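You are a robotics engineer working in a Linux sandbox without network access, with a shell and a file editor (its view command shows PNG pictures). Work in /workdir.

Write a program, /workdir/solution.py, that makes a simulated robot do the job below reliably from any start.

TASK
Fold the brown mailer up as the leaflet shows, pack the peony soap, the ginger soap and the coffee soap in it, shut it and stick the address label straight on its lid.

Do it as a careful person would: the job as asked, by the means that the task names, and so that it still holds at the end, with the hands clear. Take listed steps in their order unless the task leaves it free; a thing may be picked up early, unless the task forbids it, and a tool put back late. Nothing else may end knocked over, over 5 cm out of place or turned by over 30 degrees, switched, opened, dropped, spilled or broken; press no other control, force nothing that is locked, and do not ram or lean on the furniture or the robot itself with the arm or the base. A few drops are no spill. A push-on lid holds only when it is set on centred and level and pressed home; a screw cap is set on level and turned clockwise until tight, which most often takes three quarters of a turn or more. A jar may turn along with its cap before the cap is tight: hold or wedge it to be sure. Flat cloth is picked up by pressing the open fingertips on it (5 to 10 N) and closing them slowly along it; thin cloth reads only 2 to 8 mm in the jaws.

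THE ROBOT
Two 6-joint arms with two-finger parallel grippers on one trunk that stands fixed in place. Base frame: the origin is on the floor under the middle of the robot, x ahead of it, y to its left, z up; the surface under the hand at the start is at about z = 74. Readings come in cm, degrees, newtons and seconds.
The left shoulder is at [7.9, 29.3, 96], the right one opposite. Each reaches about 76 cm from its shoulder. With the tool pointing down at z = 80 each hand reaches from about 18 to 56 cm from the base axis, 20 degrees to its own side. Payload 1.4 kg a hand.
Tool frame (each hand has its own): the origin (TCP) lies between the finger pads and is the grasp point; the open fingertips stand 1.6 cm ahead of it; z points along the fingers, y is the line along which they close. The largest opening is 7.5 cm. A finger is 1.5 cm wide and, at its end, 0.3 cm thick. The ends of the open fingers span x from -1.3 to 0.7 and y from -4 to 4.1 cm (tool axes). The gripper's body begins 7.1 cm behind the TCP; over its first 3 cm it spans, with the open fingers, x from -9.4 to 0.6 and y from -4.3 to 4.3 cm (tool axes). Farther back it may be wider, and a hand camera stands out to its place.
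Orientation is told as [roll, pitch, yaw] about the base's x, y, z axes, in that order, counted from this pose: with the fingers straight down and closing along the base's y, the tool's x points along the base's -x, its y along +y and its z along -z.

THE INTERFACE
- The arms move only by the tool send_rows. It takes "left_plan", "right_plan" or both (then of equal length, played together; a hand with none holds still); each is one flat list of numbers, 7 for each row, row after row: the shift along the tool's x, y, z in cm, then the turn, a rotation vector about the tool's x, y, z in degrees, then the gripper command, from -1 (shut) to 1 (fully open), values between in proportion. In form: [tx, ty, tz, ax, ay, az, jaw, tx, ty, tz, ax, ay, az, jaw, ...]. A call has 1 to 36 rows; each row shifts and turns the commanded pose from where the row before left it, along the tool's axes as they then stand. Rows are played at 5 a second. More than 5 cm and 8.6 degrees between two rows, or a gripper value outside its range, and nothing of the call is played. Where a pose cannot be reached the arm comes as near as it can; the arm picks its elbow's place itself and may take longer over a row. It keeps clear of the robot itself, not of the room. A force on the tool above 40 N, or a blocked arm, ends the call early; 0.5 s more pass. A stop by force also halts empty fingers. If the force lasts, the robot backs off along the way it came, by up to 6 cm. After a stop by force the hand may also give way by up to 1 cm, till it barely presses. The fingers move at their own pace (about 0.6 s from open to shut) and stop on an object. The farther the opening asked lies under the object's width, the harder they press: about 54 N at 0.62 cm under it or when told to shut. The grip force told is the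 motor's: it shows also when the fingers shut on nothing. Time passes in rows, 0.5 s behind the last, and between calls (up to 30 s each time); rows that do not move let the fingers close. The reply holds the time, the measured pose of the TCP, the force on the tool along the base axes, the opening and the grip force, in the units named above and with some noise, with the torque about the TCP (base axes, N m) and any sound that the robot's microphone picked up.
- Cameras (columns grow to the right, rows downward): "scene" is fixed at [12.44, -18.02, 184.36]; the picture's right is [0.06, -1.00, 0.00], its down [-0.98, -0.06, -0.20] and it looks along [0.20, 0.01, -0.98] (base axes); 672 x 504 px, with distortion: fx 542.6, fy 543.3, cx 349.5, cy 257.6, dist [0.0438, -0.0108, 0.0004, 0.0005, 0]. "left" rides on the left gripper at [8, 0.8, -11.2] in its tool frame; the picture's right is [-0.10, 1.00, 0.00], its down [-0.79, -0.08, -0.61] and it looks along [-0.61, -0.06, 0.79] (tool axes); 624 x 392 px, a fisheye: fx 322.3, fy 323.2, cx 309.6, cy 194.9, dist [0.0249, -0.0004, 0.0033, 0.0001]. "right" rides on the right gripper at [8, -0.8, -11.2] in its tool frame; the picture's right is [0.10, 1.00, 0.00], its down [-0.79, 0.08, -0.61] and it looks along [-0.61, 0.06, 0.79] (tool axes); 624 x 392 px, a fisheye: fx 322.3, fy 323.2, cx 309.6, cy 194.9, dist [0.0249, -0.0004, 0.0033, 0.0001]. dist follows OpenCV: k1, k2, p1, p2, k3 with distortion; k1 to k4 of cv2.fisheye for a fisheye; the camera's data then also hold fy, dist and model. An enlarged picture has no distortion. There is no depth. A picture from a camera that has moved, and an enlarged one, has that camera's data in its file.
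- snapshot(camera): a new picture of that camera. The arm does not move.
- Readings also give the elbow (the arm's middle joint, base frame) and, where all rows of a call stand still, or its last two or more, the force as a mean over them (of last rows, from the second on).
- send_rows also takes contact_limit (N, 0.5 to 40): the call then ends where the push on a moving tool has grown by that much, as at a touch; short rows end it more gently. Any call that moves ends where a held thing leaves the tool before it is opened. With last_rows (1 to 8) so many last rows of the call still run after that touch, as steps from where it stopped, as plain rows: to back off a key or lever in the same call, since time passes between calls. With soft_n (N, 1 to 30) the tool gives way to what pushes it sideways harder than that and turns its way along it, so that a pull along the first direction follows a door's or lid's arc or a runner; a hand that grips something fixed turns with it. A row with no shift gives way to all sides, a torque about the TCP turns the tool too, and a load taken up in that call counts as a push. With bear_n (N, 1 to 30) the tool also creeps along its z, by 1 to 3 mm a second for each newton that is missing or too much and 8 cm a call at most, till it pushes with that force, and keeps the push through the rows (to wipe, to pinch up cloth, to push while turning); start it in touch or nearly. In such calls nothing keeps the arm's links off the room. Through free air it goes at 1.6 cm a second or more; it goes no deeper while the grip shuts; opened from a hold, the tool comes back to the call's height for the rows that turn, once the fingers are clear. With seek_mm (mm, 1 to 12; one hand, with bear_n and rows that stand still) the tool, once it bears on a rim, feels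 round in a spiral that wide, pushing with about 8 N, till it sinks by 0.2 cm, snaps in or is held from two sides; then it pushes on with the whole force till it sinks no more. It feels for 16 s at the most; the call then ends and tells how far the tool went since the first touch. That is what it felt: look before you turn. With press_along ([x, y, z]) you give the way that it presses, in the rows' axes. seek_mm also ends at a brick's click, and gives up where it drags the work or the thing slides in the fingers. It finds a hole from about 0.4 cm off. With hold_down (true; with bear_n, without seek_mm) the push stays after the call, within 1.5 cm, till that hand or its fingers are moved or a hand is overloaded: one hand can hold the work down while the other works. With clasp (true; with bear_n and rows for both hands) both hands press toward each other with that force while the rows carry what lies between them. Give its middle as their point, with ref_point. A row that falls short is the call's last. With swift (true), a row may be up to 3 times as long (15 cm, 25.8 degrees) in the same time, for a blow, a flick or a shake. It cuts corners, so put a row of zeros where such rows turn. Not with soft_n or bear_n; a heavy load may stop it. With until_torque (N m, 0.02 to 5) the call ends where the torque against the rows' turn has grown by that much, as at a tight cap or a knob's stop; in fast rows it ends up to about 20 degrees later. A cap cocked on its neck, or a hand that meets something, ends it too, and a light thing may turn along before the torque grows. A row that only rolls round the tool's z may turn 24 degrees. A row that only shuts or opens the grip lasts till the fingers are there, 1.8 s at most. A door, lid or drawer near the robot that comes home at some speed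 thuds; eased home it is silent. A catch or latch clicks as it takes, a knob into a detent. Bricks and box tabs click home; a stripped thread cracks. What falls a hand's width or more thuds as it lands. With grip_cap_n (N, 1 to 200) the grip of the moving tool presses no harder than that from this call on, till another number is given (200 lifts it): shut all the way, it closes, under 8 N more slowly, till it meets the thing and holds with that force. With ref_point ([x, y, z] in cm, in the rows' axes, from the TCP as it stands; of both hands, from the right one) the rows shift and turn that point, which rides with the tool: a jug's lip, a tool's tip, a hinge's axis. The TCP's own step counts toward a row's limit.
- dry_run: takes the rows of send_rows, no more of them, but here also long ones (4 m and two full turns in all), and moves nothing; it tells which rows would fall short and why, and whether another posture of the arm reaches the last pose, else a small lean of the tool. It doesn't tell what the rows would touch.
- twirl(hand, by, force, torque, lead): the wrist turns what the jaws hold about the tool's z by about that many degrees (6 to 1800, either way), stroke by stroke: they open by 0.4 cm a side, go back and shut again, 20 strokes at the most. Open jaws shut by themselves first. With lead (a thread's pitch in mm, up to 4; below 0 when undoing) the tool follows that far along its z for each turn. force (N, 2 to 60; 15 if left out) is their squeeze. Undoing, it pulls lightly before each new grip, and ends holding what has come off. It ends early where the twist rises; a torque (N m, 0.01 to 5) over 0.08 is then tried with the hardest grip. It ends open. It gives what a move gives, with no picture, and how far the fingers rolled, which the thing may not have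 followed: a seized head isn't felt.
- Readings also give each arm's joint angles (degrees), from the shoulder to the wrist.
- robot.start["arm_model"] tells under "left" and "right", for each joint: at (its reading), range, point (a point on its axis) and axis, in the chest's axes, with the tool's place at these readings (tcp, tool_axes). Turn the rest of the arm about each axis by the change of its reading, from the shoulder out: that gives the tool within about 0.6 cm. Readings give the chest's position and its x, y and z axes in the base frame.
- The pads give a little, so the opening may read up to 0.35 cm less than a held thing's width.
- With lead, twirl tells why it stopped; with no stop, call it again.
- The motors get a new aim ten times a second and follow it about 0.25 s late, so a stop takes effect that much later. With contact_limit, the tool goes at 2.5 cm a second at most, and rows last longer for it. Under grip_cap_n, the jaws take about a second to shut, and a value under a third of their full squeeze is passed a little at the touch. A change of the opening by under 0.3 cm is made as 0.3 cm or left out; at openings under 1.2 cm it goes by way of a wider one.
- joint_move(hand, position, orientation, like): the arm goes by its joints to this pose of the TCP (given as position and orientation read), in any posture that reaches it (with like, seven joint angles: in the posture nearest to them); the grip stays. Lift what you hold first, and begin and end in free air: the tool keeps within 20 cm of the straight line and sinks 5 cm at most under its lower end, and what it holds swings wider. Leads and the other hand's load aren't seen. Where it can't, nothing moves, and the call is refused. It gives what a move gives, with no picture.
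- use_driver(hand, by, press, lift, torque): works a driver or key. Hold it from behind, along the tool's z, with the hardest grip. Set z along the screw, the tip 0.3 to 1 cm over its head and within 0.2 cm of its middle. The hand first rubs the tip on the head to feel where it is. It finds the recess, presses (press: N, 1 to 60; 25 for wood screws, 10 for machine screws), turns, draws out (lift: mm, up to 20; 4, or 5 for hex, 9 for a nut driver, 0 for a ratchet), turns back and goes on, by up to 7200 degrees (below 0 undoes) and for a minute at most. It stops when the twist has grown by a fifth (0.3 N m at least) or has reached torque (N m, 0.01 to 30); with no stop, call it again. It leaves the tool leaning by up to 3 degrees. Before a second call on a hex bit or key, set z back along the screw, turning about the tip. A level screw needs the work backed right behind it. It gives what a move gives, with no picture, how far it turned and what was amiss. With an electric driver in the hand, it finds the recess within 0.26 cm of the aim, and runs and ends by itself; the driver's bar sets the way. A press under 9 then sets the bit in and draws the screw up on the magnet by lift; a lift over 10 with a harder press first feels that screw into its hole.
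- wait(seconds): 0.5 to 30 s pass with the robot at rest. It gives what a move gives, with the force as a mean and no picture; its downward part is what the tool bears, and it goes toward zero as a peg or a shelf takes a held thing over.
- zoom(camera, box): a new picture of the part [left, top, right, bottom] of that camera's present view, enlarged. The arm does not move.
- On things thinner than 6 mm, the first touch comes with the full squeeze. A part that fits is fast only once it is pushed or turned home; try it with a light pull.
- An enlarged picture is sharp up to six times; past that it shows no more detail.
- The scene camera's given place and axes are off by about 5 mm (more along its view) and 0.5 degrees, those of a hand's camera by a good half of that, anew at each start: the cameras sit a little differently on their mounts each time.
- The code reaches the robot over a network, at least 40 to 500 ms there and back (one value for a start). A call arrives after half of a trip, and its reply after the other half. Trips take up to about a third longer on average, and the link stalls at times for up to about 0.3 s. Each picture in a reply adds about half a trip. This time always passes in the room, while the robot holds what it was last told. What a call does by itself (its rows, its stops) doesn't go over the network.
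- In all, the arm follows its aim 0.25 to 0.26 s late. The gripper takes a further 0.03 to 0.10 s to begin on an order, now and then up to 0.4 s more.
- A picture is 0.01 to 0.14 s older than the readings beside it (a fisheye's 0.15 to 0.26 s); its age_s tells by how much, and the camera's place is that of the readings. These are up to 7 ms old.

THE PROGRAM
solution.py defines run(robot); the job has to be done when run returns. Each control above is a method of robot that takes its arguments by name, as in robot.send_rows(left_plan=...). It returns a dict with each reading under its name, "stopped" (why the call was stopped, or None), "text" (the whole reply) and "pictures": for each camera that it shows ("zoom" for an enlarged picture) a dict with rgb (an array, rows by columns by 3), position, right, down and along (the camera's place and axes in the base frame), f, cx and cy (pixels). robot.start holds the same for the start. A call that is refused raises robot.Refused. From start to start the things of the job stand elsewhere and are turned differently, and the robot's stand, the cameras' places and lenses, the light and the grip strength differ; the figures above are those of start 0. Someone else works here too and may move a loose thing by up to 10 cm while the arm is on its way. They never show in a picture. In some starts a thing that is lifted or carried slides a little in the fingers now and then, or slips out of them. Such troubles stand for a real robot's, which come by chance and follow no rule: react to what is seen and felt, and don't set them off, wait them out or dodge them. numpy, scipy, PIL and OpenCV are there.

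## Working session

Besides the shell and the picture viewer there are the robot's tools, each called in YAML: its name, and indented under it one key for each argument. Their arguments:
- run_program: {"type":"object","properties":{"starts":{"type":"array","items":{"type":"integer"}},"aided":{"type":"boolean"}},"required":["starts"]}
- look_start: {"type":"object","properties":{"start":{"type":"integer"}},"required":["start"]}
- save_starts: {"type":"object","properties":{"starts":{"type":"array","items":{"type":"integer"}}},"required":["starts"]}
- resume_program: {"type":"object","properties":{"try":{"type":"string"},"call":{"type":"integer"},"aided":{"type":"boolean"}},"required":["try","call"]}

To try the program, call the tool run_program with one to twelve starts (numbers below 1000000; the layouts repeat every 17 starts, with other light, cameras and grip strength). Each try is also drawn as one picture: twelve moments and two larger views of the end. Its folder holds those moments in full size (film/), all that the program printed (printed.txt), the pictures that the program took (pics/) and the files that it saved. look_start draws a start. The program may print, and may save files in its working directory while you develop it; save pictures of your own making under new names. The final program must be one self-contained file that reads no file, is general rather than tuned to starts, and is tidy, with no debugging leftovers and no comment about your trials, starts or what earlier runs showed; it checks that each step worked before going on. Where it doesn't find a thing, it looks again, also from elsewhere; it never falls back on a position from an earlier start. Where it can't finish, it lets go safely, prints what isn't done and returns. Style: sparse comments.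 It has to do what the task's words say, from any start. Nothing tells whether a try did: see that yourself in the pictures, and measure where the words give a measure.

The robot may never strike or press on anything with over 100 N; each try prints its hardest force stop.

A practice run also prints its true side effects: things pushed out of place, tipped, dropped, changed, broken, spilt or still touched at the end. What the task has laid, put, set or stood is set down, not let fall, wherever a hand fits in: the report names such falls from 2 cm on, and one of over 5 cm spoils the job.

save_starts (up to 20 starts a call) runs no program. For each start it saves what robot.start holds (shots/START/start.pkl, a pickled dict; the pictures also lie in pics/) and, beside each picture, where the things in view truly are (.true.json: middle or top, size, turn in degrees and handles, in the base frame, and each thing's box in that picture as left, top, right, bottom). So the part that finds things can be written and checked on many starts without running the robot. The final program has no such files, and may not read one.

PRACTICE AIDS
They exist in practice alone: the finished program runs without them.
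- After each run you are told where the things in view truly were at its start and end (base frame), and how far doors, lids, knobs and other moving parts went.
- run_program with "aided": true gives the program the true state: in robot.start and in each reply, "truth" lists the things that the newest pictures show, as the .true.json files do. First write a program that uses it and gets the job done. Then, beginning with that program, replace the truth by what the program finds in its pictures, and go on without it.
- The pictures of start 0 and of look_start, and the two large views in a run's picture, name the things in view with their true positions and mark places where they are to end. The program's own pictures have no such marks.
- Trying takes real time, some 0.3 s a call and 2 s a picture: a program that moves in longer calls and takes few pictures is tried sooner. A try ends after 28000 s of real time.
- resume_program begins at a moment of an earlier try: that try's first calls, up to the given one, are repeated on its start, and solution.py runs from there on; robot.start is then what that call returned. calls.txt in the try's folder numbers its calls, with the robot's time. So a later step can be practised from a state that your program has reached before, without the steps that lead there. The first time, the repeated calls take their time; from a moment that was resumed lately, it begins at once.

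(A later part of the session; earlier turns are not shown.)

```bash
    middle = apply(fold({"back": start, "left back ear": 90})["left back ear"], (HALF_X + 3.3, EAR_Y + 2.8, CARD / 2))
    hinge = vec(HALF_X, EAR_Y, CARD / 2)
    T = turn_about(hinge, -EY, angle - start) @ touch(middle - 0.5 * R[:, 2], R).T
    torque = resistance("back", angle, 0) if press else 0
    return Step(T, opening, -press * EZ, apply(inv(T), hinge), -torque * EY)


def stages_of(way, rest):
    """Hand, first and last angle and lean for each stage of raising the back wall."""
    hands, shares, leans = zip(*way)
    angles = rest + (87 - rest) * vec(0, *shares)
    return list(zip(hands, angles, angles[1:], leans))


def raise_back(job, stages):
    """Lifts the back wall by its ears, hand over hand. The last hand goes on holding it, and with it the blank."""
    job.travel({stage[0]: lifted(on_back_ear(stage, stage[1], 3.5), 5 * EZ) for stage in stages[:2]})
    for before, stage in zip([None] + stages, stages):
        hand, start, end, _ = stage
        job.move({hand: [lifted(on_back_ear(stage, start, 3.5), 5 * EZ), on_back_ear(stage, start, 3.5)]}, speed=12, rest=1)
        job.arms.settle(hand)
        job.arms.grip({hand: 0})
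        if before:
            free = on_back_ear(before, start, 3.5)
            job.move({hand: [on_back_ear(stage, start, press=17)] * 3, OTHER[hand]: [free, free, free, backed(free, 5)]}, speed=12)
        job.move({hand: [on_back_ear(stage, a, press=17) for a in (start, *sweep(start, end, 6))]}, rest=1)
        S(job, 'raised', [hand])


'''+cut('def roll_side','def lock_side')+'''def lock_side(job, hand):
    """Sets the inner wall's tabs over their slots, without pinching, and presses on the top till they click."""
    for opening, press in ((1.0, 29), (1.05, 30), (0.97, 31), (1.0, 32), (1.09, 32)):
        job.move({hand: [astride_side(1.7, 1.4, 8)] * 2 + [astride_side(1.7, opening, x) for x in (8, 8, 8, 14, 20, 25, press)]}, rest=2)
        S(job, 'press', [hand], -1)
        job.move({hand: [astride_side(1.7, 1.35, x) for x in (press, press, press, 20, 8)]})
        S(job, 'release', [hand], -1)
        if job.arms.sounds.count("click") >= 2:
            job.locked.append(hand)
            job.track.expect({name: 90 for name in BOX if name.startswith(hand)}, 0.3)
            job.track.expect({"front": 89.5, "back": 89.5}, 1)
            break
    job.move({hand: astride_side(1.7, 1.35, 3)}, rest=1)


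def side_keys(hand):
    return [(hand, step) for step in (at_side(25.8, 8, 45, 12, 0), at_side(25.8, 2, 45, 12, 0), at_side(25.1, 1.2, 45, 12, 0),
                                      at_side(8.8, 8.2, 45, 38, 4.5), at_side(6.2, 6.1, 15, 41, 5), astride_side(1.7, 1.3),
                                      astride_side(9.5, 3.5))]


def side_shapes(job, hand):
    """The shapes that a side wall may have sprung back to."""
    if hand in job.locked:
        return ()
    return [{hand + " outer": outer, hand + " top": top, hand + " inner": inner}
            for outer in (0, 20, 35, 50, 65) for top in (0, 25, 50) for inner in (20, 45)]


class FirstSide(Task):
    """Raises the back wall and locks the left side over the ears."""

    trouble, tries = "the left side did not lock", 3
    ways = [[("right", 1 / 3, lean), ("left", 2 / 3, 3), ("right", 1, 3)] for lean in (3, 9)]
    ways += [[("left", 0.55, first), ("right", 1, second)] for first in (-12, -5) for second in (0, 6)]

    def keys(self, way):
        return side_keys("left") + [(stage[0], step) for stage in stages_of(way, 0) for step in (
            lifted(on_back_ear(stage, stage[1], 3.5), 5 * EZ), on_back_ear(stage, stage[1]), on_back_ear(stage, stage[2]))]

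    def done(self, job):
        return "left" in job.locked

    def attempt(self, job, way):
        stand_back(job)
        raise_back(job, stages_of(way, job.angles["back"]))
        job.travel({"left": lifted(OVERSEE, vec(2, 2, -1), 0)})
        job.track.may_have_moved(0.4, 1.5)
        job.track.expect({"back": 87}, 5)
        if job.measure("left", "back", np.arange(0, 92, 7)) > 74:
            roll_side(job, "left")
            lock_side(job, "left")
        let_go(job, ["right"], by=vec(-4, 0, 7))
        let_go(job, ["left"])
        if not self.done(job):
            oversee(job, shapes=[{"back": a} for a in np.arange(0, 92, 5)])
        oversee(job, shapes=side_shapes(job, "left"))


class SecondSide(Task):
    """Locks the right side, while the left hand holds the box by its finished wall."""

    trouble, tries = "the right side did not lock", 3
    shape = {name: angle for name, angle in BOX.items() if name not in ("right outer", "right top", "right inner")}

    def keys(self, way):
        return side_keys("right") + [("left", astride_side(z, 3)) for z in (1.7, 9.5)]

    def done(self, job):
        return "right" in job.locked

    def attempt(self, job, way):
        job.travel({"right": OVERSEE})
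        if take_wall(job, "left"):
            job.move({"left": Step(job.at("left"), 0, -12 * EZ, (0.4, 0, -4))}, rest=2)
            job.track.may_have_moved(0.4, 1.5)
            job.look("right")
            roll_side(job, "right")
            lock_side(job, "right")
        let_go(job, HANDS)
        oversee(job, shapes=side_shapes(job, "right"))
'''
open('/workdir/src/k_fold.py','w').write(new)
s=open('/workdir/src/l_shut.py').read()
s=s.replace(cut('def both(path)','def holding'),'')
s=s.replace('''    tip = apply(wing, (17.6, WING_Y + 3.4, -0.1 - away))''','''    tip = apply(wing, (19.8, WING_Y + 3.4, -0.1 - away))''').replace("touch(tip, tilted(-90, 68, -90), max","touch(tip, tilted(-90, 62, -90), max")
s+='''

class Shut(Task):
    """Folds the wings and the tuck flap and shuts the lid."""

    shape, trouble, tries = BOX, "the lid is not shut", 1

    def keys(self, way):
        wings = [backed(on_wing(0, 3.5), 6), on_wing(0, 0), on_wing(125, 0), astride_wing(60, 60, 0.8), astride_wing(178, 60)]
        tuck = [on_tuck(0, 0), on_tuck(80, 0), astride_corner(0, 39, 5), astride_corner(4, 116, -12), astride_corner(66, 116, 32)]
        return [(h, step) for h in HANDS for step in wings] + [("left", step) for step in tuck] + [("right", behind_box())]

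    def done(self, job):
        return job.shut

    def attempt(self, job, way):
        oversee(job)
        fold_wings(job)
        start_tuck(job, "left")
        take_corner(job, "left")
        lower_lid(job, "left")
        job.move({"right": lifted(behind_box(), vec(1, 10, 10))}, speed=15)
        job.travel(both(lifted(OVERSEE, 2 * EZ)), height=13)
        job.track.expect({"left wing": 100, "right wing": 100}, 1)
        job.track.may_have_moved(1.5, 4)
        job.look(*HANDS, shapes=[{"lid": 91, "tuck": 88}] + [{"lid": a, "tuck": 55} for a in (35, 45, 55, 65, 75)])
        job.shut = job.angles["lid"] > 85
'''
s=s.replace('''    job.track.expect({"tuck": 90, "lid": 90, "left wing": 90, "right wing": 90}, 3)\n''','')
open('/workdir/src/l_shut.py','w').write(s)
E
cat > src/m_label.py <<'E'


ON_LID = pose((0, -1, 6.9))
SHUT = {**BOX, "lid": 90, "tuck": 90, "left wing": 90, "right wing": 90}


def on_label(back=0.0, opening=0.0, up=0.0):
    """The step that has the label's near left corner between the fingers, in the label's frame."""
    R = rot(EZ, 32) @ tilted(0, 66, -90)
    return touch(vec(-1.9, 2.3, up) - back * unit(R[:, 2] * (1, 1, 0)), R, opening)


def on_stuck_label(x, y, opening, force=0.0):
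    return touch((x, y, 0), tilted(90, 20, 90), opening, force=-force * EZ)


def take_label(job):
    """Peels the label off its feeder. Returns False where it is to be tried anew."""
    job.arms.move({"right": touch((34, -52, 100), tilted(20, 30, 0), OPEN)})
    job.arms.move({"left": [lifted(on_label(11, 3), vec(3, 10, 10)), on_label(6, 3, 4)]}, job.label, rest=3)
    for step, spread in ((on_label(3, 3, 1.4), vec(2, 2, 0.5, 1.5, 1.5, 8)), (on_label(0, 3), vec(1, 1, 0.5, 1.5, 1.5, 3))):
        T, share = fit_label(job.picture("left"), job.label, spread)
        S(job, f'label {twist_between(job.label, T)} {share:.2f}', [])
        if share < 0.4:
            return False
        job.label = T
        job.arms.move({"left": step}, job.label, speed=7, rest=2)
        job.arms.settle("left")
    job.arms.grip({"left": 0})
    job.arms.move({"left": [on_label(0, 0, 1), on_label(0.3, 0, 2.5), on_label(1, 0, 5)]}, job.label, speed=4)
    job.arms.move({"left": on_label(1, 0, 9)}, job.label, speed=8)
    return True


def stick_label(job):
    """Lays the label on the lid, far end first, and holds it down while the finger under it comes out."""
    frame = job.place @ ON_LID
    job.arms.move({"left": on_label(-1, 0, 9)}, frame, speed=15)
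    job.arms.move({"right": lifted(on_stuck_label(1, -9, 3.5), 9 * EZ)}, frame, rest=2)
    job.look("right")
    frame = job.place @ ON_LID
    arc = [on_label(-0.8 * (8.3 - np.sqrt(8.3 ** 2 - min(up, 4.3) ** 2)), 0, up) for up in (5.5, 4, 2.5, 1.5, 0.7)]
    job.arms.move({"left": arc[0]}, frame, speed=8, rest=1)
    job.arms.settle("left")
    job.arms.move({"left": arc}, frame, speed=3, rest=2)
    press = on_stuck_label(0.3, -2.5, 3.2, 6)
    job.arms.move({"right": [lifted(press, 3 * EZ), lifted(press, 0.7 * EZ)]}, frame, speed=8, rest=1)
    job.arms.move({"right": [lifted(press, 0), press]}, frame, rest=2)
    job.arms.move({"left": [on_label(0, 1.4, 1.3)] * 3 + [on_label(4, 1.4, 1.3)]}, frame, speed=3, rest=1)
    job.arms.move({"left": [on_label(7, 1.4, 6), lifted(on_label(10, OPEN, 12), 8 * EY)]}, frame, speed=14)
    dabs = [lifted(press, EZ)]
    for y in (-3.4, -0.8, 1.4, 3.4):
        dab = on_stuck_label(0, y, 3.8, 6)
        dabs += [lifted(dab, 1.3 * EZ), lifted(dab, 0), dab, dab, lifted(dab, 0), lifted(dab, 1.3 * EZ)]
    job.arms.move({"right": dabs + [lifted(dabs[-1], 4 * EZ)]}, frame, speed=6)


class Label(Task):
    shape, trouble, tries, movable = SHUT, "the label is not on the lid", 3, False

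    def keys(self, way):
        return [("left", on_label(0, 0, up).placed(ON_LID)) for up in (1.5, 9)] + [
            ("right", on_stuck_label(0, y, 3.8).placed(ON_LID).mirrored(-1)) for y in (-3.4, 3.4)]

    def ease(self, job, where):
        hand = np.vstack([apply(job.label @ step.T, hand_points("left", 3)) for step in (on_label(0, 3), on_label(3, 3, 1.4))])
        seen_from_box = np.einsum("nij,kj->nki", np.linalg.inv(on_table(*where.T))[:, :3], np.column_stack([hand, np.ones(len(hand))]))
        return np.minimum(super().ease(job, where), 8 * box_blocks(np.eye(4))[0].distance(seen_from_box).min(axis=1) + 2)

    def done(self, job):
        return job.labelled

    def attempt(self, job, way):
        if take_label(job):
            stick_label(job)
            oversee(job)
            job.labelled = True
E
cat > src/y_main.py <<'E'


def all_tasks():
    tasks = [pry_front()] + [pry(side) for side in HANDS for pry in (pry_back_ear, pry_side)] + [stand_front()]
    tasks += [TurnInFrontEar(side) for side in HANDS] + [stand_back_ear(side) for side in HANDS]
    return tasks + [FirstSide(), SecondSide()] + [Pack(kind) for kind in SOAPS] + [Shut(), Label()]


def work(job, tasks):
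    """Tries the first task that isn't done, till none is left."""
    while todo := [task for task in tasks if not task.done(job)]:
        task = todo[0]
        if task.tries == 0:
            raise Failed(task.trouble)
        task.tries -= 1
        make_room(job, todo)
        way = task.way(job, spot_of(job.place))
        S(job, f'* {task.trouble} way {[w is way for w in task.ways].index(True)} ease {task.ease(job, spot_of(job.place)[None]).max():.0f} at {spot_of(job.place)}', [])
        task.attempt(job, way)
        ckpt(job, tasks, task)
E
cat > /tmp/p1.py <<'E'
import sys
exec(open('/workdir/sv.py').read())
def S(*a,**k): pass
for i in map(int,sys.argv[1:]):
    J,V=survey_views(i);T=things(i);t0=_time.time()
    J.track.place=on_table(*find_blank(V[:4])[0]);J.track.fit(V)
    sight_soaps(J,V[::2],SOAPS);J.label=max([sight_label(v,LABEL_SPOTS) for v in V[1::2]],key=lambda x:x[1])[0]
    J.room=Room(V,J.place,J.soaps.values(),J.label);t1=_time.time()
    tasks=all_tasks();P,mv=plan(J,tasks);t2=_time.time()
    print(i,'front',J.room.front,'label',spot_of(J.label).round(),'here',spot_of(J.place).round(),'%.0f %.0fs'%(t1-t0,t2-t1))
    last=None;line=''
    for t,p in zip(tasks,P):
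        e=t.ease(J,p[None])[:,0]
        if last is None or np.any(p!=last): line+=f'\n    {p.round(1).tolist()}:'
        last=p;line+=f" {short(getattr(t,'name',type(t).__name__))}{e.argmax()}:{e.max():.0f}"
    print(line[1:])
E
python3 /tmp/p1.py 0 1 2 3 4 5 6 7 8
```

```text
0 front 19.5 label [ 27. -42. -15.] here [ 44.  -3. -31.] 4 8s
    [39.0, 0.0, 0.0]: F8:14 lbe2:14 li1:14 rbe2:14 ri1:14 F0:14 lfe0:14 rfe0:14 lbe0:14 rbe0:14 F0:14
    [39.0, 4.0, -5.0]: S0:14 P0:14 P0:14 P0:14 S0:10 L0:14
1 front 24.5 label [ 48. -31. -24.] here [46. -0.  0.] 4 7s
    [40.5, 0.0, 0.0]: F2:11 lbe2:14 li1:14 rbe2:14 ri2:14 F0:14 lfe0:14 rfe0:14 lbe0:14 rbe0:14 F1:14
    [37.5, 0.0, -10.0]: S0:14 P0:14 P0:14 P0:14 S0:9 L0:14
2 front 24.5 label [ 38. -21.  -0.] here [  51.   21. -112.] 4 8s
    [42.0, 16.0, -15.0]: F8:14 lbe0:14 li0:14 rbe3:14 ri5:14 F2:14 lfe0:14 rfe0:13
    [36.0, 14.0, -5.0]: lbe1:14 rbe0:14 F5:14
    [36.0, 24.0, 10.0]: S0:10
    [37.5, 8.0, 0.0]: P0:14 P0:14 P0:14 S0:8 L0:14
3 front 29.5 label [ 38. -25.  -9.] here [ 42.   7. -13.] 4 8s
    [39.0, 12.0, -5.0]: F8:14 lbe0:14 li0:14 rbe4:14 ri4:14 F2:14 lfe0:14 rfe0:9 lbe1:14 rbe0:14 F5:6
    [43.5, 20.0, 0.0]: S0:12
    [39.0, 4.0, 0.0]: P0:14 P0:14 P0:14 S0:10 L0:14
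4 front 29.5 label [ 55. -25.   1.] here [42.  8. 19.] 4 8s
    [40.5, 8.0, -10.0]: F7:8 lbe0:14 li0:14 rbe5:14 ri5:14 F2:14 lfe0:14 rfe0:10 lbe0:14 rbe0:14 F1:14 S0:12
    [39.0, 4.0, 0.0]: P0:14 P0:14 P0:14 S0:9 L0:14
5 front 19.5 label [ 30. -22.  -5.] here [ 31.  12. -10.] 4 8s
    [39.0, 14.0, 0.0]: F5:13 lbe0:14 li0:14 rbe3:14 ri4:13 F2:14 lfe0:14 rfe0:14
    [36.0, 14.0, -5.0]: lbe1:14 rbe0:14 F5:14
    [37.5, 24.0, 0.0]: S0:14
    [39.0, 6.0, -5.0]: P0:14 P0:14 P0:14 S0:6 L0:14
6 front 29.5 label [ 43. -31.  -4.] here [ 44.   2. -12.] 4 7s
    [39.0, 6.0, 0.0]: F5:11 lbe1:14 li0:14 rbe5:10 ri2:14 F0:14 lfe0:14 rfe0:14 lbe0:14 rbe0:14 F1:14
    [40.5, 14.0, -15.0]: S0:13
    [39.0, 2.0, 0.0]: P0:14 P0:14 P0:14 S0:13 L0:14
7 front 24.5 label [ 33. -31. -16.] here [41.  1.  4.] 4 8s
    [41.3, 1.5, 4.3]: F2:12 lbe2:13 li1:14
    [39.0, 6.0, 0.0]: rbe5:10 ri2:14 F0:14 lfe0:14 rfe0:14 lbe0:14 rbe0:14 F1:14
    [42.0, 14.0, -5.0]: S0:14
    [39.0, 0.0, 0.0]: P0:14 P0:14 P0:14 S0:14 L0:14
8 front 29.5 label [ 43. -26. -19.] here [38.  6. -9.] 4 8s
    [39.0, 8.0, -5.0]: F8:14 lbe0:14 li0:14 rbe5:14 ri5:14 F2:14 lfe0:14 rfe0:9 lbe0:14 rbe0:14 F1:14
    [43.5, 14.0, -20.0]: S0:13
    [40.5, 4.0, -5.0]: P0:14 P0:14 P0:14 S0:9 L0:14
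```

```bash
cd /workdir && ls && wc -l src/*.py && cat build.sh && cat exp/h.py && cat dev.py
```

```text
__pycache__
ana1.py
ana10.py
ana11.py
ana12.py
ana13.py
ana2.py
ana3.py
ana4.py
ana5.py
ana6.py
ana7.py
ana8.py
ana9.py
build.sh
dev.py
dry.py
exp
j_fold_inchworm.bak
lag.pkl
lg.py
maps.py
mont.py
off.py
pics
pnp.pkl
rect0.py
relook.py
runs
shots
solution.py
src
src_0950
start0
sv.py
t1.py
t10.py
t2.py
t3.py
t4.py
t5.py
t6.py
t7.py
t8.py
t9.py
tab.py
tq.py
   137 src/a_geom.py
    55 src/b_camera.py
   319 src/c_robot.py
   144 src/d_mailer.py
   288 src/e_track.py
   137 src/f_find.py
    59 src/g_room.py
   203 src/h_job.py
   154 src/i_move.py
   211 src/j_soap.py
   371 src/k_fold.py
   172 src/l_shut.py
    77 src/m_label.py
    20 src/y_main.py
  2347 total
#!/bin/bash
# build.sh exp/file.py [resume checkpoint] : sources + dev helpers + experiment -> solution.py
cd /workdir; cat src/[a-y]_*.py dev.py exp/h.py $1 > solution.py; python3 -m py_compile solution.py
if [ -n "$2" ]; then echo $2 > resume.txt; else rm -f resume.txt; fi

class Counted:
    def __init__(s,r,n=0): s.r=r;s.n=n;s.start=r.start;s.Refused=r.Refused;s.truth=r.start.get('truth');s.known={}
    def __getattr__(s,k):
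        def f(**kw):
            s.n+=1;rep=getattr(s.r,k)(**kw)
            if 'truth' in rep: s.truth=rep['truth']
            return rep
        return f
def tru(J): return {'truth':J.robot.truth}
def ckpt(J,name):
    r=J.robot;J.robot=J.arms.robot=None;J.arms.reply={k:v for k,v in J.arms.reply.items() if k!='pictures'};J.ncalls=r.n
    dump(J.__dict__,f'ck_{name}.pkl');J.robot=J.arms.robot=r;print(f'== {name} call {r.n}',flush=True)
def begin(robot):
    if not _os.path.exists('/workdir/resume.txt'): return Job(Counted(robot)),False
    J=Job.__new__(Job);J.__dict__.update(load('/workdir/runs/'+open('/workdir/resume.txt').read().strip()))
    J.robot=J.arms.robot=Counted(robot,J.ncalls)
    for a in J.arms.arm.values():
        if a.trim.ndim==1: a.trim=np.zeros((2,6));a.step=Step(a.__dict__.pop('goal'),a.jaw)
    return J,True
def S(J,tag,hands=HANDS,finger=0):
    out=[tag]
    for h in hands:
        A=J.arms[h];s=SIDE[h];T=J.at(h);G=Step(inv(J.place)@A.goal).mirrored(s).T
        tip=vec(.3,finger*(A.width/2+.12),1.6);tg=vec(.3,finger*(A.step.opening/2+.12),1.6)
        out.append(f"{h[0]}{apply(T,tip).round(1)} e{(apply(T,tg)-apply(G,tg)).round(1)}{twist_between(G,T)[3:].round()} x{(J.place[:3,:3].T@A.exerted(tip*(1,s,1))*(1,s,1)).round()} w{A.width:.1f}"+(f" g{J.arms.reply[h+'_gripper_force']:.0f}" if J.arms.reply.get(h+'_gripper_force',0)>2 else ''))
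    t=truth_of(tru(J)).get('brown mailer')
    if t:
        D=inv(J.place)@on_table(*t['centre'][:2],t['yaw']+90)
        out.append(f"M{D[:2,3].round(1)} {heading(D):.0f}"+(f" tilt{t['tilt']} z{t['centre'][2]}" if t['tilt'] or t['centre'][2]>74.25 else ''))
    print(re.sub(r'\s+',' ',' '.join(out)),fmt_angles({k:v for k,v in true_angles(tru(J)).items() if abs(v-SHOWN.get(k,0))>1.5}),notes_of(J.arms.reply),flush=True)
    SHOWN.update({k:v for k,v in true_angles(tru(J)).items() if abs(v-SHOWN.get(k,0))>1.5})
SHOWN={}
_look=Job.look
def logged_look(J,*sources,tag='',shapes=()):
    raw={};pic=View.__init__
    def grab(s,source,picture,arms): raw[source]=picture;pic(s,source,picture,arms)
    View.__init__=grab;views=[J.picture(s) for s in sources];View.__init__=pic
    r=J.arms.robot;J.arms.robot=None;J.arms.reply={k:v for k,v in J.arms.reply.items() if k!='pictures'}
    dump(dict(track=J.track,raw=raw,truth=r.truth,tag=tag,shapes=shapes),f'look_{r.n:03d}.pkl');J.arms.robot=r
    J.found=J.track.fit(views,shapes);ta=true_angles(tru(J))
    print(f'  look{r.n} {tag}',np.sum(list(J.found.values()),0),J.place[:2,3],'%.1f'%heading(J.place),' '.join(f'{short(k)}{J.angles[k]:.0f}/{v:.0f}' for k,v in ta.items() if abs(v-J.angles[k])>2.5),flush=True)
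    return views
Job.look=logged_look
def cheat(J,sigma=1.5):
    J.track.expect(true_angles(tru(J)),sigma)
def calibrate(J):
    J.track.place=true_box(J.robot.start)
    J.arms.move({h:shifted(J.arms[h].goal,EZ*2) for h in HANDS})
    V=[]
    for yaw,lean,x,y,z in ((-80,15,0,17,12),(-20,10,-1,14,11),(-110,30,2,13,10)):
        J.move({h:touch((x,y,z),tilted(yaw,lean,-60)) for h in HANDS},rest=3,spin=40)
        V+=J.look(*HANDS)
    for h in HANDS: J.track.fit_mount(h,[v for v in V if v.source==h])
    J.look(*HANDS)

_corr=Arm.correct
VERB=[0]
def corr(s):
    if VERB[0]: print('   settle',s.name[0],'%.2f'%s.miss(),s.kin.solve(s.reading_for(s.goal,0.))[0]-(s.q-s.PLAY*s.push()),s.way)
    _corr(s)
Arm.correct=corr
LOG=[]
_note=Arms.note
def note(s,reply):
    _note(s,reply)
    LOG.append({h:dict(aim=s[h].aim,read=s[h].read,goal=s[h].goal,way=s[h].way,f=reply[h+'_wrist_force'],t=reply[h+'_torque'],q=reply[h+'_joint angles'],w=s[h].width) for h in HANDS})
    LOG[-1]['text']=notes_of(reply)
    if reply.get('stopped') or 'as far as' in reply['text']: print('  !!',s.robot.n,notes_of(reply),flush=True)
    pickle.dump(LOG,open('log.pkl','wb'))
Arms.note=note
def allang(J,tag,srcs=('scene','left','right')):
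    a={}
    for s in srcs:
        J.robot.snapshot(camera=s);a.update(true_angles(tru(J)))
    print('   ',tag,' '.join(f'{short(k)}{v:.1f}' for k,v in sorted(a.items())),flush=True)
def tab(J,hand):
    a=true_angles(tru(J));k=[hand+x for x in(' outer',' top',' inner')]
    if all(x in a for x in k):
        p=apply(fold({'left'+x[len(hand):]:a[x] for x in k})['left inner'],(0,INNER_END,CARD/2));print('      tab %.2f %.2f'%(p[1],p[2]),[a[x] for x in k],flush=True)
# development helpers (not part of the final program)
import pickle, time as _time, json as _json, os as _os
np.set_printoptions(precision=2, suppress=True, linewidth=200)
LONG={'left front ear':'left front ear','right front ear':'right front ear','left back ear':'left back ear','right back ear':'right back ear','left outer wall':'left outer','right outer wall':'right outer','left wall top':'left top','right wall top':'right top','left inner wall':'left inner','right inner wall':'right inner','front wall':'front','back wall':'back','lid':'lid','tuck flap':'tuck','left lid wing':'left wing','right lid wing':'right wing'}
def short(n): return ''.join(w[0] for w in n.split()) if ' ' in n else n[0].upper()
def truth_of(reply): return {t['name']:t for t in reply.get('truth',[]) or []}
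def true_angles(reply): return {LONG[n[13:]]:t['now'] for n,t in truth_of(reply).items() if n[13:] in LONG and 'now' in t}
def true_box(reply):
    t=truth_of(reply).get('brown mailer')
    if not t: return None
    B=on_table(*t['centre'][:2],t['yaw']+90)
    ax=[np.cross(t2['axis'],EZ) if n[13:]=='front wall' else None for n,t2 in truth_of(reply).items() if n[13:]=='front wall']
    return B
def fmt_angles(a): return ' '.join(f'{short(k)}{v:.0f}' for k,v in sorted(a.items()) if abs(v)>=.5)
def notes_of(r): return ' '.join('|'+l[:170] for l in r.get('text','').split('\n') if l.strip() and not l.startswith(('time','left_','right_','chest','left joints','right joints','stops so far')))
def overlay(view,path=None,arms=None):
    im=np.ascontiguousarray(view.camera.rgb.copy())
    if view.hidden is not None:
        cs,_=cv2.findContours(view.hidden,cv2.RETR_LIST,cv2.CHAIN_APPROX_NONE);cv2.drawContours(im,cs,-1,(255,0,255),1)
    im=cv2.resize(im,None,fx=2,fy=2,interpolation=cv2.INTER_CUBIC)
    for uv,n,d,w in zip(*getattr(view,'last',[])):
        c=(0,255,0) if w>.2 and abs(d)<1.5 else (255,0,0)
        cv2.circle(im,tuple(np.int32((uv*2+.5)*8)),12,c,-1,cv2.LINE_AA,3)
    if path: cv2.imwrite(path,im[...,::-1])
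    return im
class _P(pickle.Pickler):
    def persistent_id(s,o): return o.__name__ if isinstance(o,type) and globals().get(o.__name__) is o and o.__name__!='Rotation' else None
class _U(pickle.Unpickler):
    def persistent_load(s,n): return globals()[n]
def dump(o,p):
    with open(p,'wb') as f: _P(f).dump(o)
def load(p): return _U(open(p,'rb')).load()
```

```bash
cd /workdir && cat src/a_geom.py src/b_camera.py src/c_robot.py
```

```text
import re

import cv2
import numpy as np
from scipy import ndimage, optimize, spatial
from scipy.spatial.transform import Rotation

HANDS = ("left", "right")
SIDE = {"left": 1.0, "right": -1.0}
OTHER = {"left": "right", "right": "left"}
TOOL_DOWN = np.diag([-1.0, 1.0, -1.0])
EX, EY, EZ = np.eye(3)
TABLE = 74.0
OPEN = 7.5


class Failed(Exception):
    pass


def vec(*a):
    return np.array(a, float)


def norm(v):
    return np.linalg.norm(v, axis=-1)


def unit(v):
    v = np.asarray(v, float)
    return v / np.maximum(norm(v), 1e-12)[..., None]


def dot(a, b):
    return np.sum(a * b, axis=-1)


def sin(a):
    return np.sin(np.radians(a))


def cos(a):
    return np.cos(np.radians(a))


def atan2(y, x):
    return np.degrees(np.arctan2(y, x))


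def wrap(a, period=360.0):
    return (a + period / 2) % period - period / 2


def from_rotvec(v):
    return cv2.Rodrigues(np.radians(np.asarray(v, float)))[0]


def rot(axis, angle):
    return from_rotvec(unit(axis) * angle)


def rotvec(R):
    return Rotation.from_matrix(R).as_rotvec(degrees=True)


def pose(p=(0, 0, 0), R=None):
    T = np.eye(4)
    T[:3, 3] = p
    if R is not None:
        T[:3, :3] = R
    return T


def inv(T):
    return pose(-T[:3, :3].T @ T[:3, 3], T[:3, :3].T)


def apply(T, P):
    return np.asarray(P, float) @ T[:3, :3].T + T[:3, 3]


def turn_about(point, axis, angle):
    R = rot(axis, angle)
    return pose(point - R @ np.asarray(point, float), R)


def shifted(T, d):
    return pose(T[:3, 3] + d, T[:3, :3])


def nudged(T, twist):
    """T shifted and turned about its own origin, along the base axes."""
    return pose(T[:3, 3] + twist[:3], from_rotvec(twist[3:]) @ T[:3, :3])


def twist_between(A, B):
    return np.r_[B[:3, 3] - A[:3, 3], rotvec(B[:3, :3] @ A[:3, :3].T)]


def blend(A, B, s):
    return nudged(A, s * twist_between(A, B))


def gap(A, B):
    return norm(twist_between(A, B).reshape(2, 3))


def heading(T):
    return atan2(T[1, 0], T[0, 0])


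def on_table(x, y, turn):
    """The frame of one place on the table, or of many."""
    T = np.zeros(np.shape(x) + (4, 4)) + pose(TABLE * EZ)
    T[..., 0, 0] = T[..., 1, 1] = cos(turn)
    T[..., 1, 0], T[..., 0, 1], T[..., 0, 3], T[..., 1, 3] = sin(turn), -sin(turn), x, y
    return T


def spot_of(T):
    return vec(T[0, 3], T[1, 3], heading(T))


def spots(*ranges):
    """All combinations of the values in some ranges, each given as (first, last, step)."""
    axes = [np.arange(first, last + 1e-6, step) for first, last, step in ranges]
    return np.stack(np.meshgrid(*axes, indexing="ij"), -1).reshape(-1, len(ranges))


def spots_round(spot, far, step, turn, turn_step):
    return spot + spots((-far, far, step), (-far, far, step), (-turn, turn, turn_step))


def laid_at(where, points):
    """Points of a thing, for each of many spots (x, y, turn) that it may lie at."""
    T = on_table(*np.moveaxis(where, -1, 0))
    return np.asarray(points, float) @ np.swapaxes(T[..., :3, :3], -1, -2) + T[..., None, :3, 3]


class Camera:
    """A picture with its lens model; T is the camera's pose (right, down, along)."""

    def __init__(self, picture):
        self.rgb = picture["rgb"]
        u, _, v = np.linalg.svd(np.array([picture["right"], picture["down"], picture["along"]]).T)
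        self.T = pose(picture["position"], u @ v)
        self.f = vec(picture["f"], picture.get("fy", picture["f"]))
        self.c = vec(picture["cx"], picture["cy"])
        self.fisheye = picture.get("model") == "fisheye"
        self.dist = np.array(picture.get("dist", np.zeros(5)), float)
        self.size = vec(self.rgb.shape[1], self.rgb.shape[0])

    def pixels(self, P):
        """Pixels of points given in the camera's own frame."""
        k = self.dist
        if self.fisheye:
            r = np.maximum(np.hypot(P[..., 0], P[..., 1]), 1e-9)
            t = np.arctan2(r, P[..., 2])
            t2 = t * t
            xy = P[..., :2] * (t * (1 + t2 * (k[0] + t2 * (k[1] + t2 * (k[2] + t2 * k[3])))) / r)[..., None]
        else:
            xy = np.clip(P[..., :2] / np.maximum(P[..., 2:], 1e-3), -1.3, 1.3)
            x, y = xy[..., 0], xy[..., 1]
            r2 = x * x + y * y
            g = 1 + r2 * (k[0] + r2 * (k[1] + r2 * k[4]))
            xy = np.stack([x * g + 2 * k[2] * x * y + k[3] * (r2 + 2 * x * x),
                           y * g + k[2] * (r2 + 2 * y * y) + 2 * k[3] * x * y], -1)
        return xy * self.f + self.c

    def project(self, P):
        return self.pixels(apply(inv(self.T), P))

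    def inside(self, uv, border=2):
        return np.all((uv >= border) & (uv <= self.size - 1 - border), -1)

    def rays(self, uv):
        """Unit rays through pixels, in the camera's own frame."""
        K = np.array([[self.f[0], 0, self.c[0]], [0, self.f[1], self.c[1]], [0, 0, 1]])
        undistort = cv2.fisheye.undistortPoints if self.fisheye else cv2.undistortPoints
        xy = undistort(np.asarray(uv, float).reshape(-1, 1, 2), K, self.dist)[:, 0]
        d = np.column_stack([xy, np.ones(len(xy))])
        return d / np.linalg.norm(d, axis=1, keepdims=True)

    def on_plane(self, uv, z):
        d = self.rays(uv) @ self.T[:3, :3].T
        return self.T[:3, 3] + d * ((z - self.T[2, 3]) / d[:, 2:])

    def sample(self, P, image=None):
        """The picture resampled at a grid of points, and where that grid is in view."""
        uv = self.project(P).astype(np.float32)
        image = self.rgb if image is None else image
        return cv2.remap(image, uv[..., 0], uv[..., 1], cv2.INTER_LINEAR), self.inside(uv)


class Kinematics:
    """Closed-form inverse kinematics of one arm, from the robot's own arm model."""

    def __init__(self, model, chest):
        keep = [0, 1, 3, 4, 5, 6]
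        self.q0 = np.array(model["at"])[keep]
        self.range = np.array(model["range"])[keep]
        self.point = np.array(model["point"])[keep] + chest
        self.axis = unit(np.array(model["axis"])[keep])
        u, _, v = np.linalg.svd(np.array(model["tool_axes"]).T)
        self.tool0 = pose(np.array(model["tcp"]) + chest, u @ v)
        p, a = self.point, self.axis
        wrist = p[4] + a[4] * ((p[5] - p[4]) @ a[4])
        self.wrist_in_tool = apply(inv(self.tool0), wrist)
        self.shoulder = vec(norm((p[1] - p[0])[:2]), p[1][2])
        self.length = norm(np.cross(np.diff([p[1], p[2], p[3], wrist], axis=0), a[1]))
        probe = vec(0, 20, 90, 40, 90, 0)
        self.zero = self.angles(self.tool(probe))[0]
        self.sign = np.sign(wrap(self.angles(self.tool(probe + 1))[0] - self.zero))
        self.zero -= self.sign * probe

    def frames(self, q):
        T, out = np.eye(4), []
        for p, a, d in zip(self.point, self.axis, q - self.q0):
            T = T @ turn_about(p, a, d)
            out.append(T)
        return np.array(out)

    def tool(self, q):
        return self.frames(q)[-1] @ self.tool0

    def joints(self, q):
        """A point on each joint's axis, the axes, and the tool's pose."""
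        F = self.frames(q)
        R = F[:, :3, :3]
        return dot(R, self.point[:, None]) + F[:, :3, 3], dot(R, self.axis[:, None]), F[-1] @ self.tool0

    def angles(self, T):
        """The angles between the links for one or many tool poses, and the reach that is left."""
        x, y, z = (T[..., :3, k] for k in range(3))
        w = T[..., :3, :3] @ self.wrist_in_tool + T[..., :3, 3] - self.point[0] * (1, 1, 0)
        radial = unit(w * (1, 1, 0))
        lateral = radial @ ((0, 1, 0), (-1, 0, 0), (0, 0, 0))
        slope = atan2(z[..., 2], dot(z, radial))
        a, b, c = self.length
        out, up = dot(w, radial) - c * cos(slope) - self.shoulder[0], w[..., 2] - c * sin(slope) - self.shoulder[1]
        span = np.hypot(out, up)
        upper, lower = (np.degrees(np.arccos(np.clip((u * u + span * span - v * v) / (2 * u * span), -1, 1)))
                        for u, v in ((a, b), (b, a)))
        line = atan2(up, out)
        across = sin(slope)[..., None] * radial - cos(slope)[..., None] * EZ
        return np.stack([atan2(w[..., 1], w[..., 0]), line + upper, -upper - lower, slope - line + lower,
                         np.degrees(np.arcsin(dot(z, lateral))), atan2(dot(across, y), dot(across, x))], -1), a + b - span

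    def solve(self, T):
        angles, slack = self.angles(T)
        middle = self.range.mean(axis=1)
        return middle + wrap(self.sign * (angles - self.zero) - middle), slack

    def margin(self, T, offsets=0.0):
        """Degrees to the nearest joint limit; below zero the pose is out of reach."""
        q, slack = self.solve(T)
        q = q - offsets
        return np.minimum(np.minimum(q - self.range[:, 0], self.range[:, 1] - q).min(axis=-1), 10 * (slack - 0.5))


def read_pose(reply, hand):
    R = Rotation.from_euler("xyz", reply[hand + "_orientation"], degrees=True).as_matrix()
    return pose(reply[hand + "_position"], R @ TOOL_DOWN)


def screw(axis, point, origin):
    """Twist about origin of a one-degree turn about each given line."""
    axis = np.atleast_2d(axis)
    return np.hstack([np.radians(np.cross(axis, origin - point)), axis]).T


def slide(direction):
    direction = np.atleast_2d(direction)
    return np.hstack([direction, 0 * direction]).T


class Step:
    """A pose of the hand, its opening, and the force and torque (N cm) that it is to exert at a point of it."""

    def __init__(self, T, opening=None, force=(0, 0, 0), point=(0.3, 0, 1.6), torque=(0, 0, 0)):
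        self.T, self.opening = T, opening
        self.load = np.r_[force, np.cross(T[:3, :3] @ point, force) + torque].astype(float)

    def placed(self, frame, opening=None):
        step = Step(frame @ self.T, opening if self.opening is None else self.opening)
        step.load = (self.load.reshape(2, 3) @ frame[:3, :3].T).ravel()
        return step

    def mirrored(self, side):
        M = np.diag([1.0, side, 1.0, 1.0])
        step = Step(M @ self.T @ M, self.opening)
        step.load = self.load * (1, side, 1, side, 1, side)
        return step

    def toward(self, other, s):
        step = Step(blend(self.T, other.T, s), self.opening + s * (other.opening - self.opening))
        step.load = self.load + s * (other.load - self.load)
        return step


def as_steps(path):
    return [g if isinstance(g, Step) else Step(g) for g in (path if isinstance(path, list) else [path])]


class Arm:
    """One arm: where it truly is, given its readings, and what to command to get it somewhere."""

    LAG = vec(0.32, 1.1, 0.87, 0.75, 0.6, 0.63)
    BIAS = vec(0, -0.13, -0.2, -0.1, 0, 0)
    STIFFNESS = vec(140, 140, 140, 17.5, 17.5, 17.5)
    PLAY = vec(0.22, 0.08, 0.06, 0.0, 0.08, 0.1)
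    # Joint offsets, sag, link lengths, base shift, tool shift, passing error, camera mount.
    SPREAD = np.r_[1.3, 2.0, 2.5, 2.5, 2.0, 3.0, [0.7] * 3, [0.2] * 3, [0.5] * 3, [0.1] * 3,
                   [0.07] * 3, [0.15] * 3, [0.17] * 3, [0.2] * 3]
    PASSING, MOUNT = slice(18, 24), slice(24, 30)

    def __init__(self, name, start):
        self.name = name
        self.kin = Kinematics(start["arm_model"][name], np.array(start["chest position"]))
        self.error = np.zeros(len(self.SPREAD))
        self.aim = self.read = read_pose(start, name)
        self.eye = inv(self.read) @ Camera(start["pictures"][name]).T
        self.q = self.want = self.kin.solve(self.read)[0]
        self.way = np.zeros(6)
        self.trim = np.zeros((2, 6))
        self.step = Step(self.read, OPEN)
        self.width = OPEN
        self.force = np.zeros(3)

    def model(self, q, way, with_slopes=False):
        e = self.error
        points, axes, T = self.kin.joints(q)
        load = np.cross(apply(T, (-3, 0, -10)) - points[1:4], -EZ) @ axes[1] / 30
        points, axes, T = self.kin.joints(q + e[:6] + np.r_[0, e[6:9] * load, 0, 0] - self.PLAY * way)
        shifts = slide(np.vstack([unit(np.diff(points[1:5], axis=0)), np.eye(3), T[:3, :3].T]))
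        true = nudged(T, shifts @ e[9:18] + e[self.PASSING])
        if not with_slopes:
            return true
        turns = screw(axes, points, T[:3, 3])
        return true, np.hstack([turns, turns[:, 1:4] * load, shifts, np.eye(6)])

    def camera_pose(self, q):
        """The hand camera's true pose, and how its twist depends on the arm's errors."""
        T, slopes = self.model(q, self.push(), True)
        C = T @ nudged(self.eye, self.error[self.MOUNT])
        carry = np.hstack([slide(np.eye(3)), screw(np.eye(3), T[:3, 3], C[:3, 3])])
        return C, np.hstack([carry @ slopes, np.kron(np.eye(2), T[:3, :3])])

    def push(self):
        return np.tanh((self.kin.solve(self.aim)[0] - self.q) / 0.3)

    @property
    def goal(self):
        return self.step.T

    @property
    def at(self):
        return self.model(self.q, self.push())

    def update(self, reply):
        self.read = read_pose(reply, self.name)
        self.q = self.kin.solve(self.read)[0]
        self.width = reply[self.name + "_width"]
        self.force = np.array(reply[self.name + "_wrist_force"])

    def reading_for(self, T, way):
        guess = T
        for _ in range(3):
            q = self.kin.solve(guess)[0]
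            guess = guess @ inv(self.model(q, way)) @ T
        return guess

    def margin(self, T):
        return self.kin.margin(T, self.error[:6]) if T.ndim > 2 else self.kin.margin(self.reading_for(T, 0.0))

    def rows(self, steps):
        """Commanded poses for steps; each joint is led by what its friction and its load hold it back."""
        out, want, way = [], self.want, self.way
        for step in steps:
            q = self.kin.solve(self.reading_for(step.T, 0.0))[0]
            loaded = q + step.load @ self.jacobian(q) / self.STIFFNESS
            way = np.clip(way + (loaded - want) / 0.15, -1, 1)
            self.trim = self.trim * np.exp(-np.abs(loaded - want) / 6)
            want = loaded
            led = np.clip(loaded + self.lead(q, way), *(self.kin.range + (0.3, -0.3)).T)
            out.append((self.kin.tool(led), step, want, way))
        return out

    def jacobian(self, q):
        points, axes, T = self.kin.joints(q)
        return np.hstack([np.cross(axes, T[:3, 3] - points), axes]).T

    def exerted(self, point=(0.3, 0, 1.6)):
        """The force at a point of the hand that best explains how far the joints are held back."""
        J = self.jacobian(self.q)
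        J = J[:3] + np.cross(J[3:].T, self.read[:3, :3] @ point).T
        behind = self.kin.solve(self.aim)[0] - self.q - self.BIAS - 0.7 * self.LAG * self.way
        return np.linalg.lstsq((J / self.STIFFNESS / self.LAG).T, behind / self.LAG, rcond=None)[0]

    def lead(self, q, way):
        points, axes, T = self.kin.joints(q)
        lever = np.abs(np.cross(apply(T, (-3, 0, -10)) - points, EZ) @ axes[1])
        lag = self.LAG + self.PLAY + (0, 0.033 * (lever[1] - 35), 0, 0.02 * lever[3], 0, 0)
        return way * (lag + np.where(way > 0, *self.trim)) + self.BIAS

    def miss(self):
        tips = [apply(T, [(0, 4, 1.6), (0, -4, 1.6)]) for T in (self.goal, self.at)]
        return norm(tips[0] - tips[1]).max()

    def correct(self):
        """Adds to each joint's lead what it fell short by in free air, or turns a joint round that went well past."""
        short = self.kin.solve(self.reading_for(self.goal, 0.0))[0] - (self.q - self.PLAY * self.push())
        self.way = self.way.copy()
        for j, size in enumerate((0.2, 0.2, 0.25, 0.4, 0.4, 0.8)):
            if abs(self.way[j]) > 0.99 and self.way[j] * short[j] > 0:
                self.trim[int(short[j] < 0), j] += 0.8 * abs(short[j])
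            elif abs(short[j]) > size:
                self.way[j] = np.sign(short[j])
                self.trim[int(short[j] < 0), j] = -0.15
        self.trim = np.clip(self.trim, -0.8, 0.8)

    def let_be(self):
        self.aim, self.want, self.way = self.read, self.q, np.zeros(6)
        self.step = Step(self.at, self.step.opening)


class Arms:
    """Turns paths of true hand poses into rows and keeps track of what was commanded."""

    def __init__(self, robot):
        self.robot = robot
        self.reply = robot.start
        self.arm = {h: Arm(h, robot.start) for h in HANDS}
        self.sounds = ""

    def __getitem__(self, hand):
        return self.arm[hand]

    def note(self, reply):
        self.reply = reply
        self.sounds += " ".join(line for line in reply["text"].splitlines() if line.startswith("heard"))
        for arm in self.arm.values():
            arm.update(reply)

    def play(self, steps, **options):
        """Plays steps for one or both hands. Returns False where the call ended early."""
        rows = {h: self[h].rows(s) for h, s in steps.items()}
        fine, last = [], {h: self[h].aim for h in rows}
        for row in zip(*rows.values()):
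            far = np.max([gap(last[h], r[0]) for h, r in zip(rows, row)], axis=0)
            n = int(max(1, np.ceil(far[0] / 4.9), np.ceil(far[1] / 8.5)))
            fine += [{h: (blend(last[h], r[0], (i + 1) / n), *r[1:]) for h, r in zip(rows, row)} for i in range(n)]
            last = {h: r[0] for h, r in zip(rows, row)}
        for first in range(0, len(fine), 36):
            part, plans = fine[first:first + 36], {}
            for h in rows:
                aims = [self[h].aim] + [row[h][0] for row in part]
                plans[h + "_plan"] = []
                for before, after, row in zip(aims, aims[1:], part):
                    change = inv(before) @ after
                    jaw = np.clip(2 * row[h][1].opening / OPEN - 1, -1, 1)
                    plans[h + "_plan"] += [round(float(x), 4) for x in (*change[:3, 3], *rotvec(change[:3, :3]), jaw)]
            reply = self.robot.send_rows(**plans, **options)
            ended = re.search(r"(?:as far as the arm can:|stopped in) row (\d+)", reply["text"])
            for h, row in part[min(int(ended.group(1)), len(part)) - 1 if ended else -1].items():
                self[h].aim, self[h].step, self[h].want, self[h].way = row
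            self.note(reply)
            if "now the measured one" in reply["text"]:
                idle = {h: self[h].step for h in HANDS if h not in rows}
                for arm in self.arm.values():
                    arm.let_be()
                if "left the tool" in reply["text"]:
                    left = fine[first + min(int(ended.group(1)), len(part)) - 1:]
                    return self.play({h: [idle[h] if h in idle else row[h][1] for row in left] for h in HANDS}, **options)
                if idle:
                    self.play({h: [step] * 2 for h, step in idle.items()})
            if ended or reply["stopped"]:
                return False
        return True

    def move(self, paths, frame=np.eye(4), speed=20.0, spin=40.0, rest=0, **options):
        """Moves hands in step through lists of steps or plain poses, given in a frame."""
        paths = {h: as_steps(p) for h, p in paths.items()}
        last = {h: self[h].step for h in paths}
        steps = {h: [] for h in paths}
        for k in range(max(map(len, paths.values()))):
            goals = {h: p[min(k, len(p) - 1)].placed(frame, last[h].opening) for h, p in paths.items()}
            far = np.max([gap(last[h].T, goals[h].T) for h in paths], axis=0)
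            n = int(max(1, np.ceil(5 * far[0] / speed - 0.05), np.ceil(5 * far[1] / spin - 0.05)))
            for h in paths:
                steps[h] += [last[h].toward(goals[h], (i + 1) / n) for i in range(n)]
            last = goals
        return self.play({h: s + s[-1:] * rest for h, s in steps.items()}, **options)

    def settle(self, *hands, within=0.3):
        for _ in range(2):
            off = [h for h in hands if self[h].miss() > within]
            if not off:
                break
            for h in off:
                self[h].correct()
            self.play({h: [self[h].step] * 2 for h in off})

    def grip(self, openings, **options):
        steps = {h: self[h].step.placed(np.eye(4)) for h in openings}
        for h, opening in openings.items():
            steps[h].opening = opening
        self.play({h: [step] for h, step in steps.items()}, **options)

    def wait(self, seconds):
        self.note(self.robot.wait(seconds=seconds))
```

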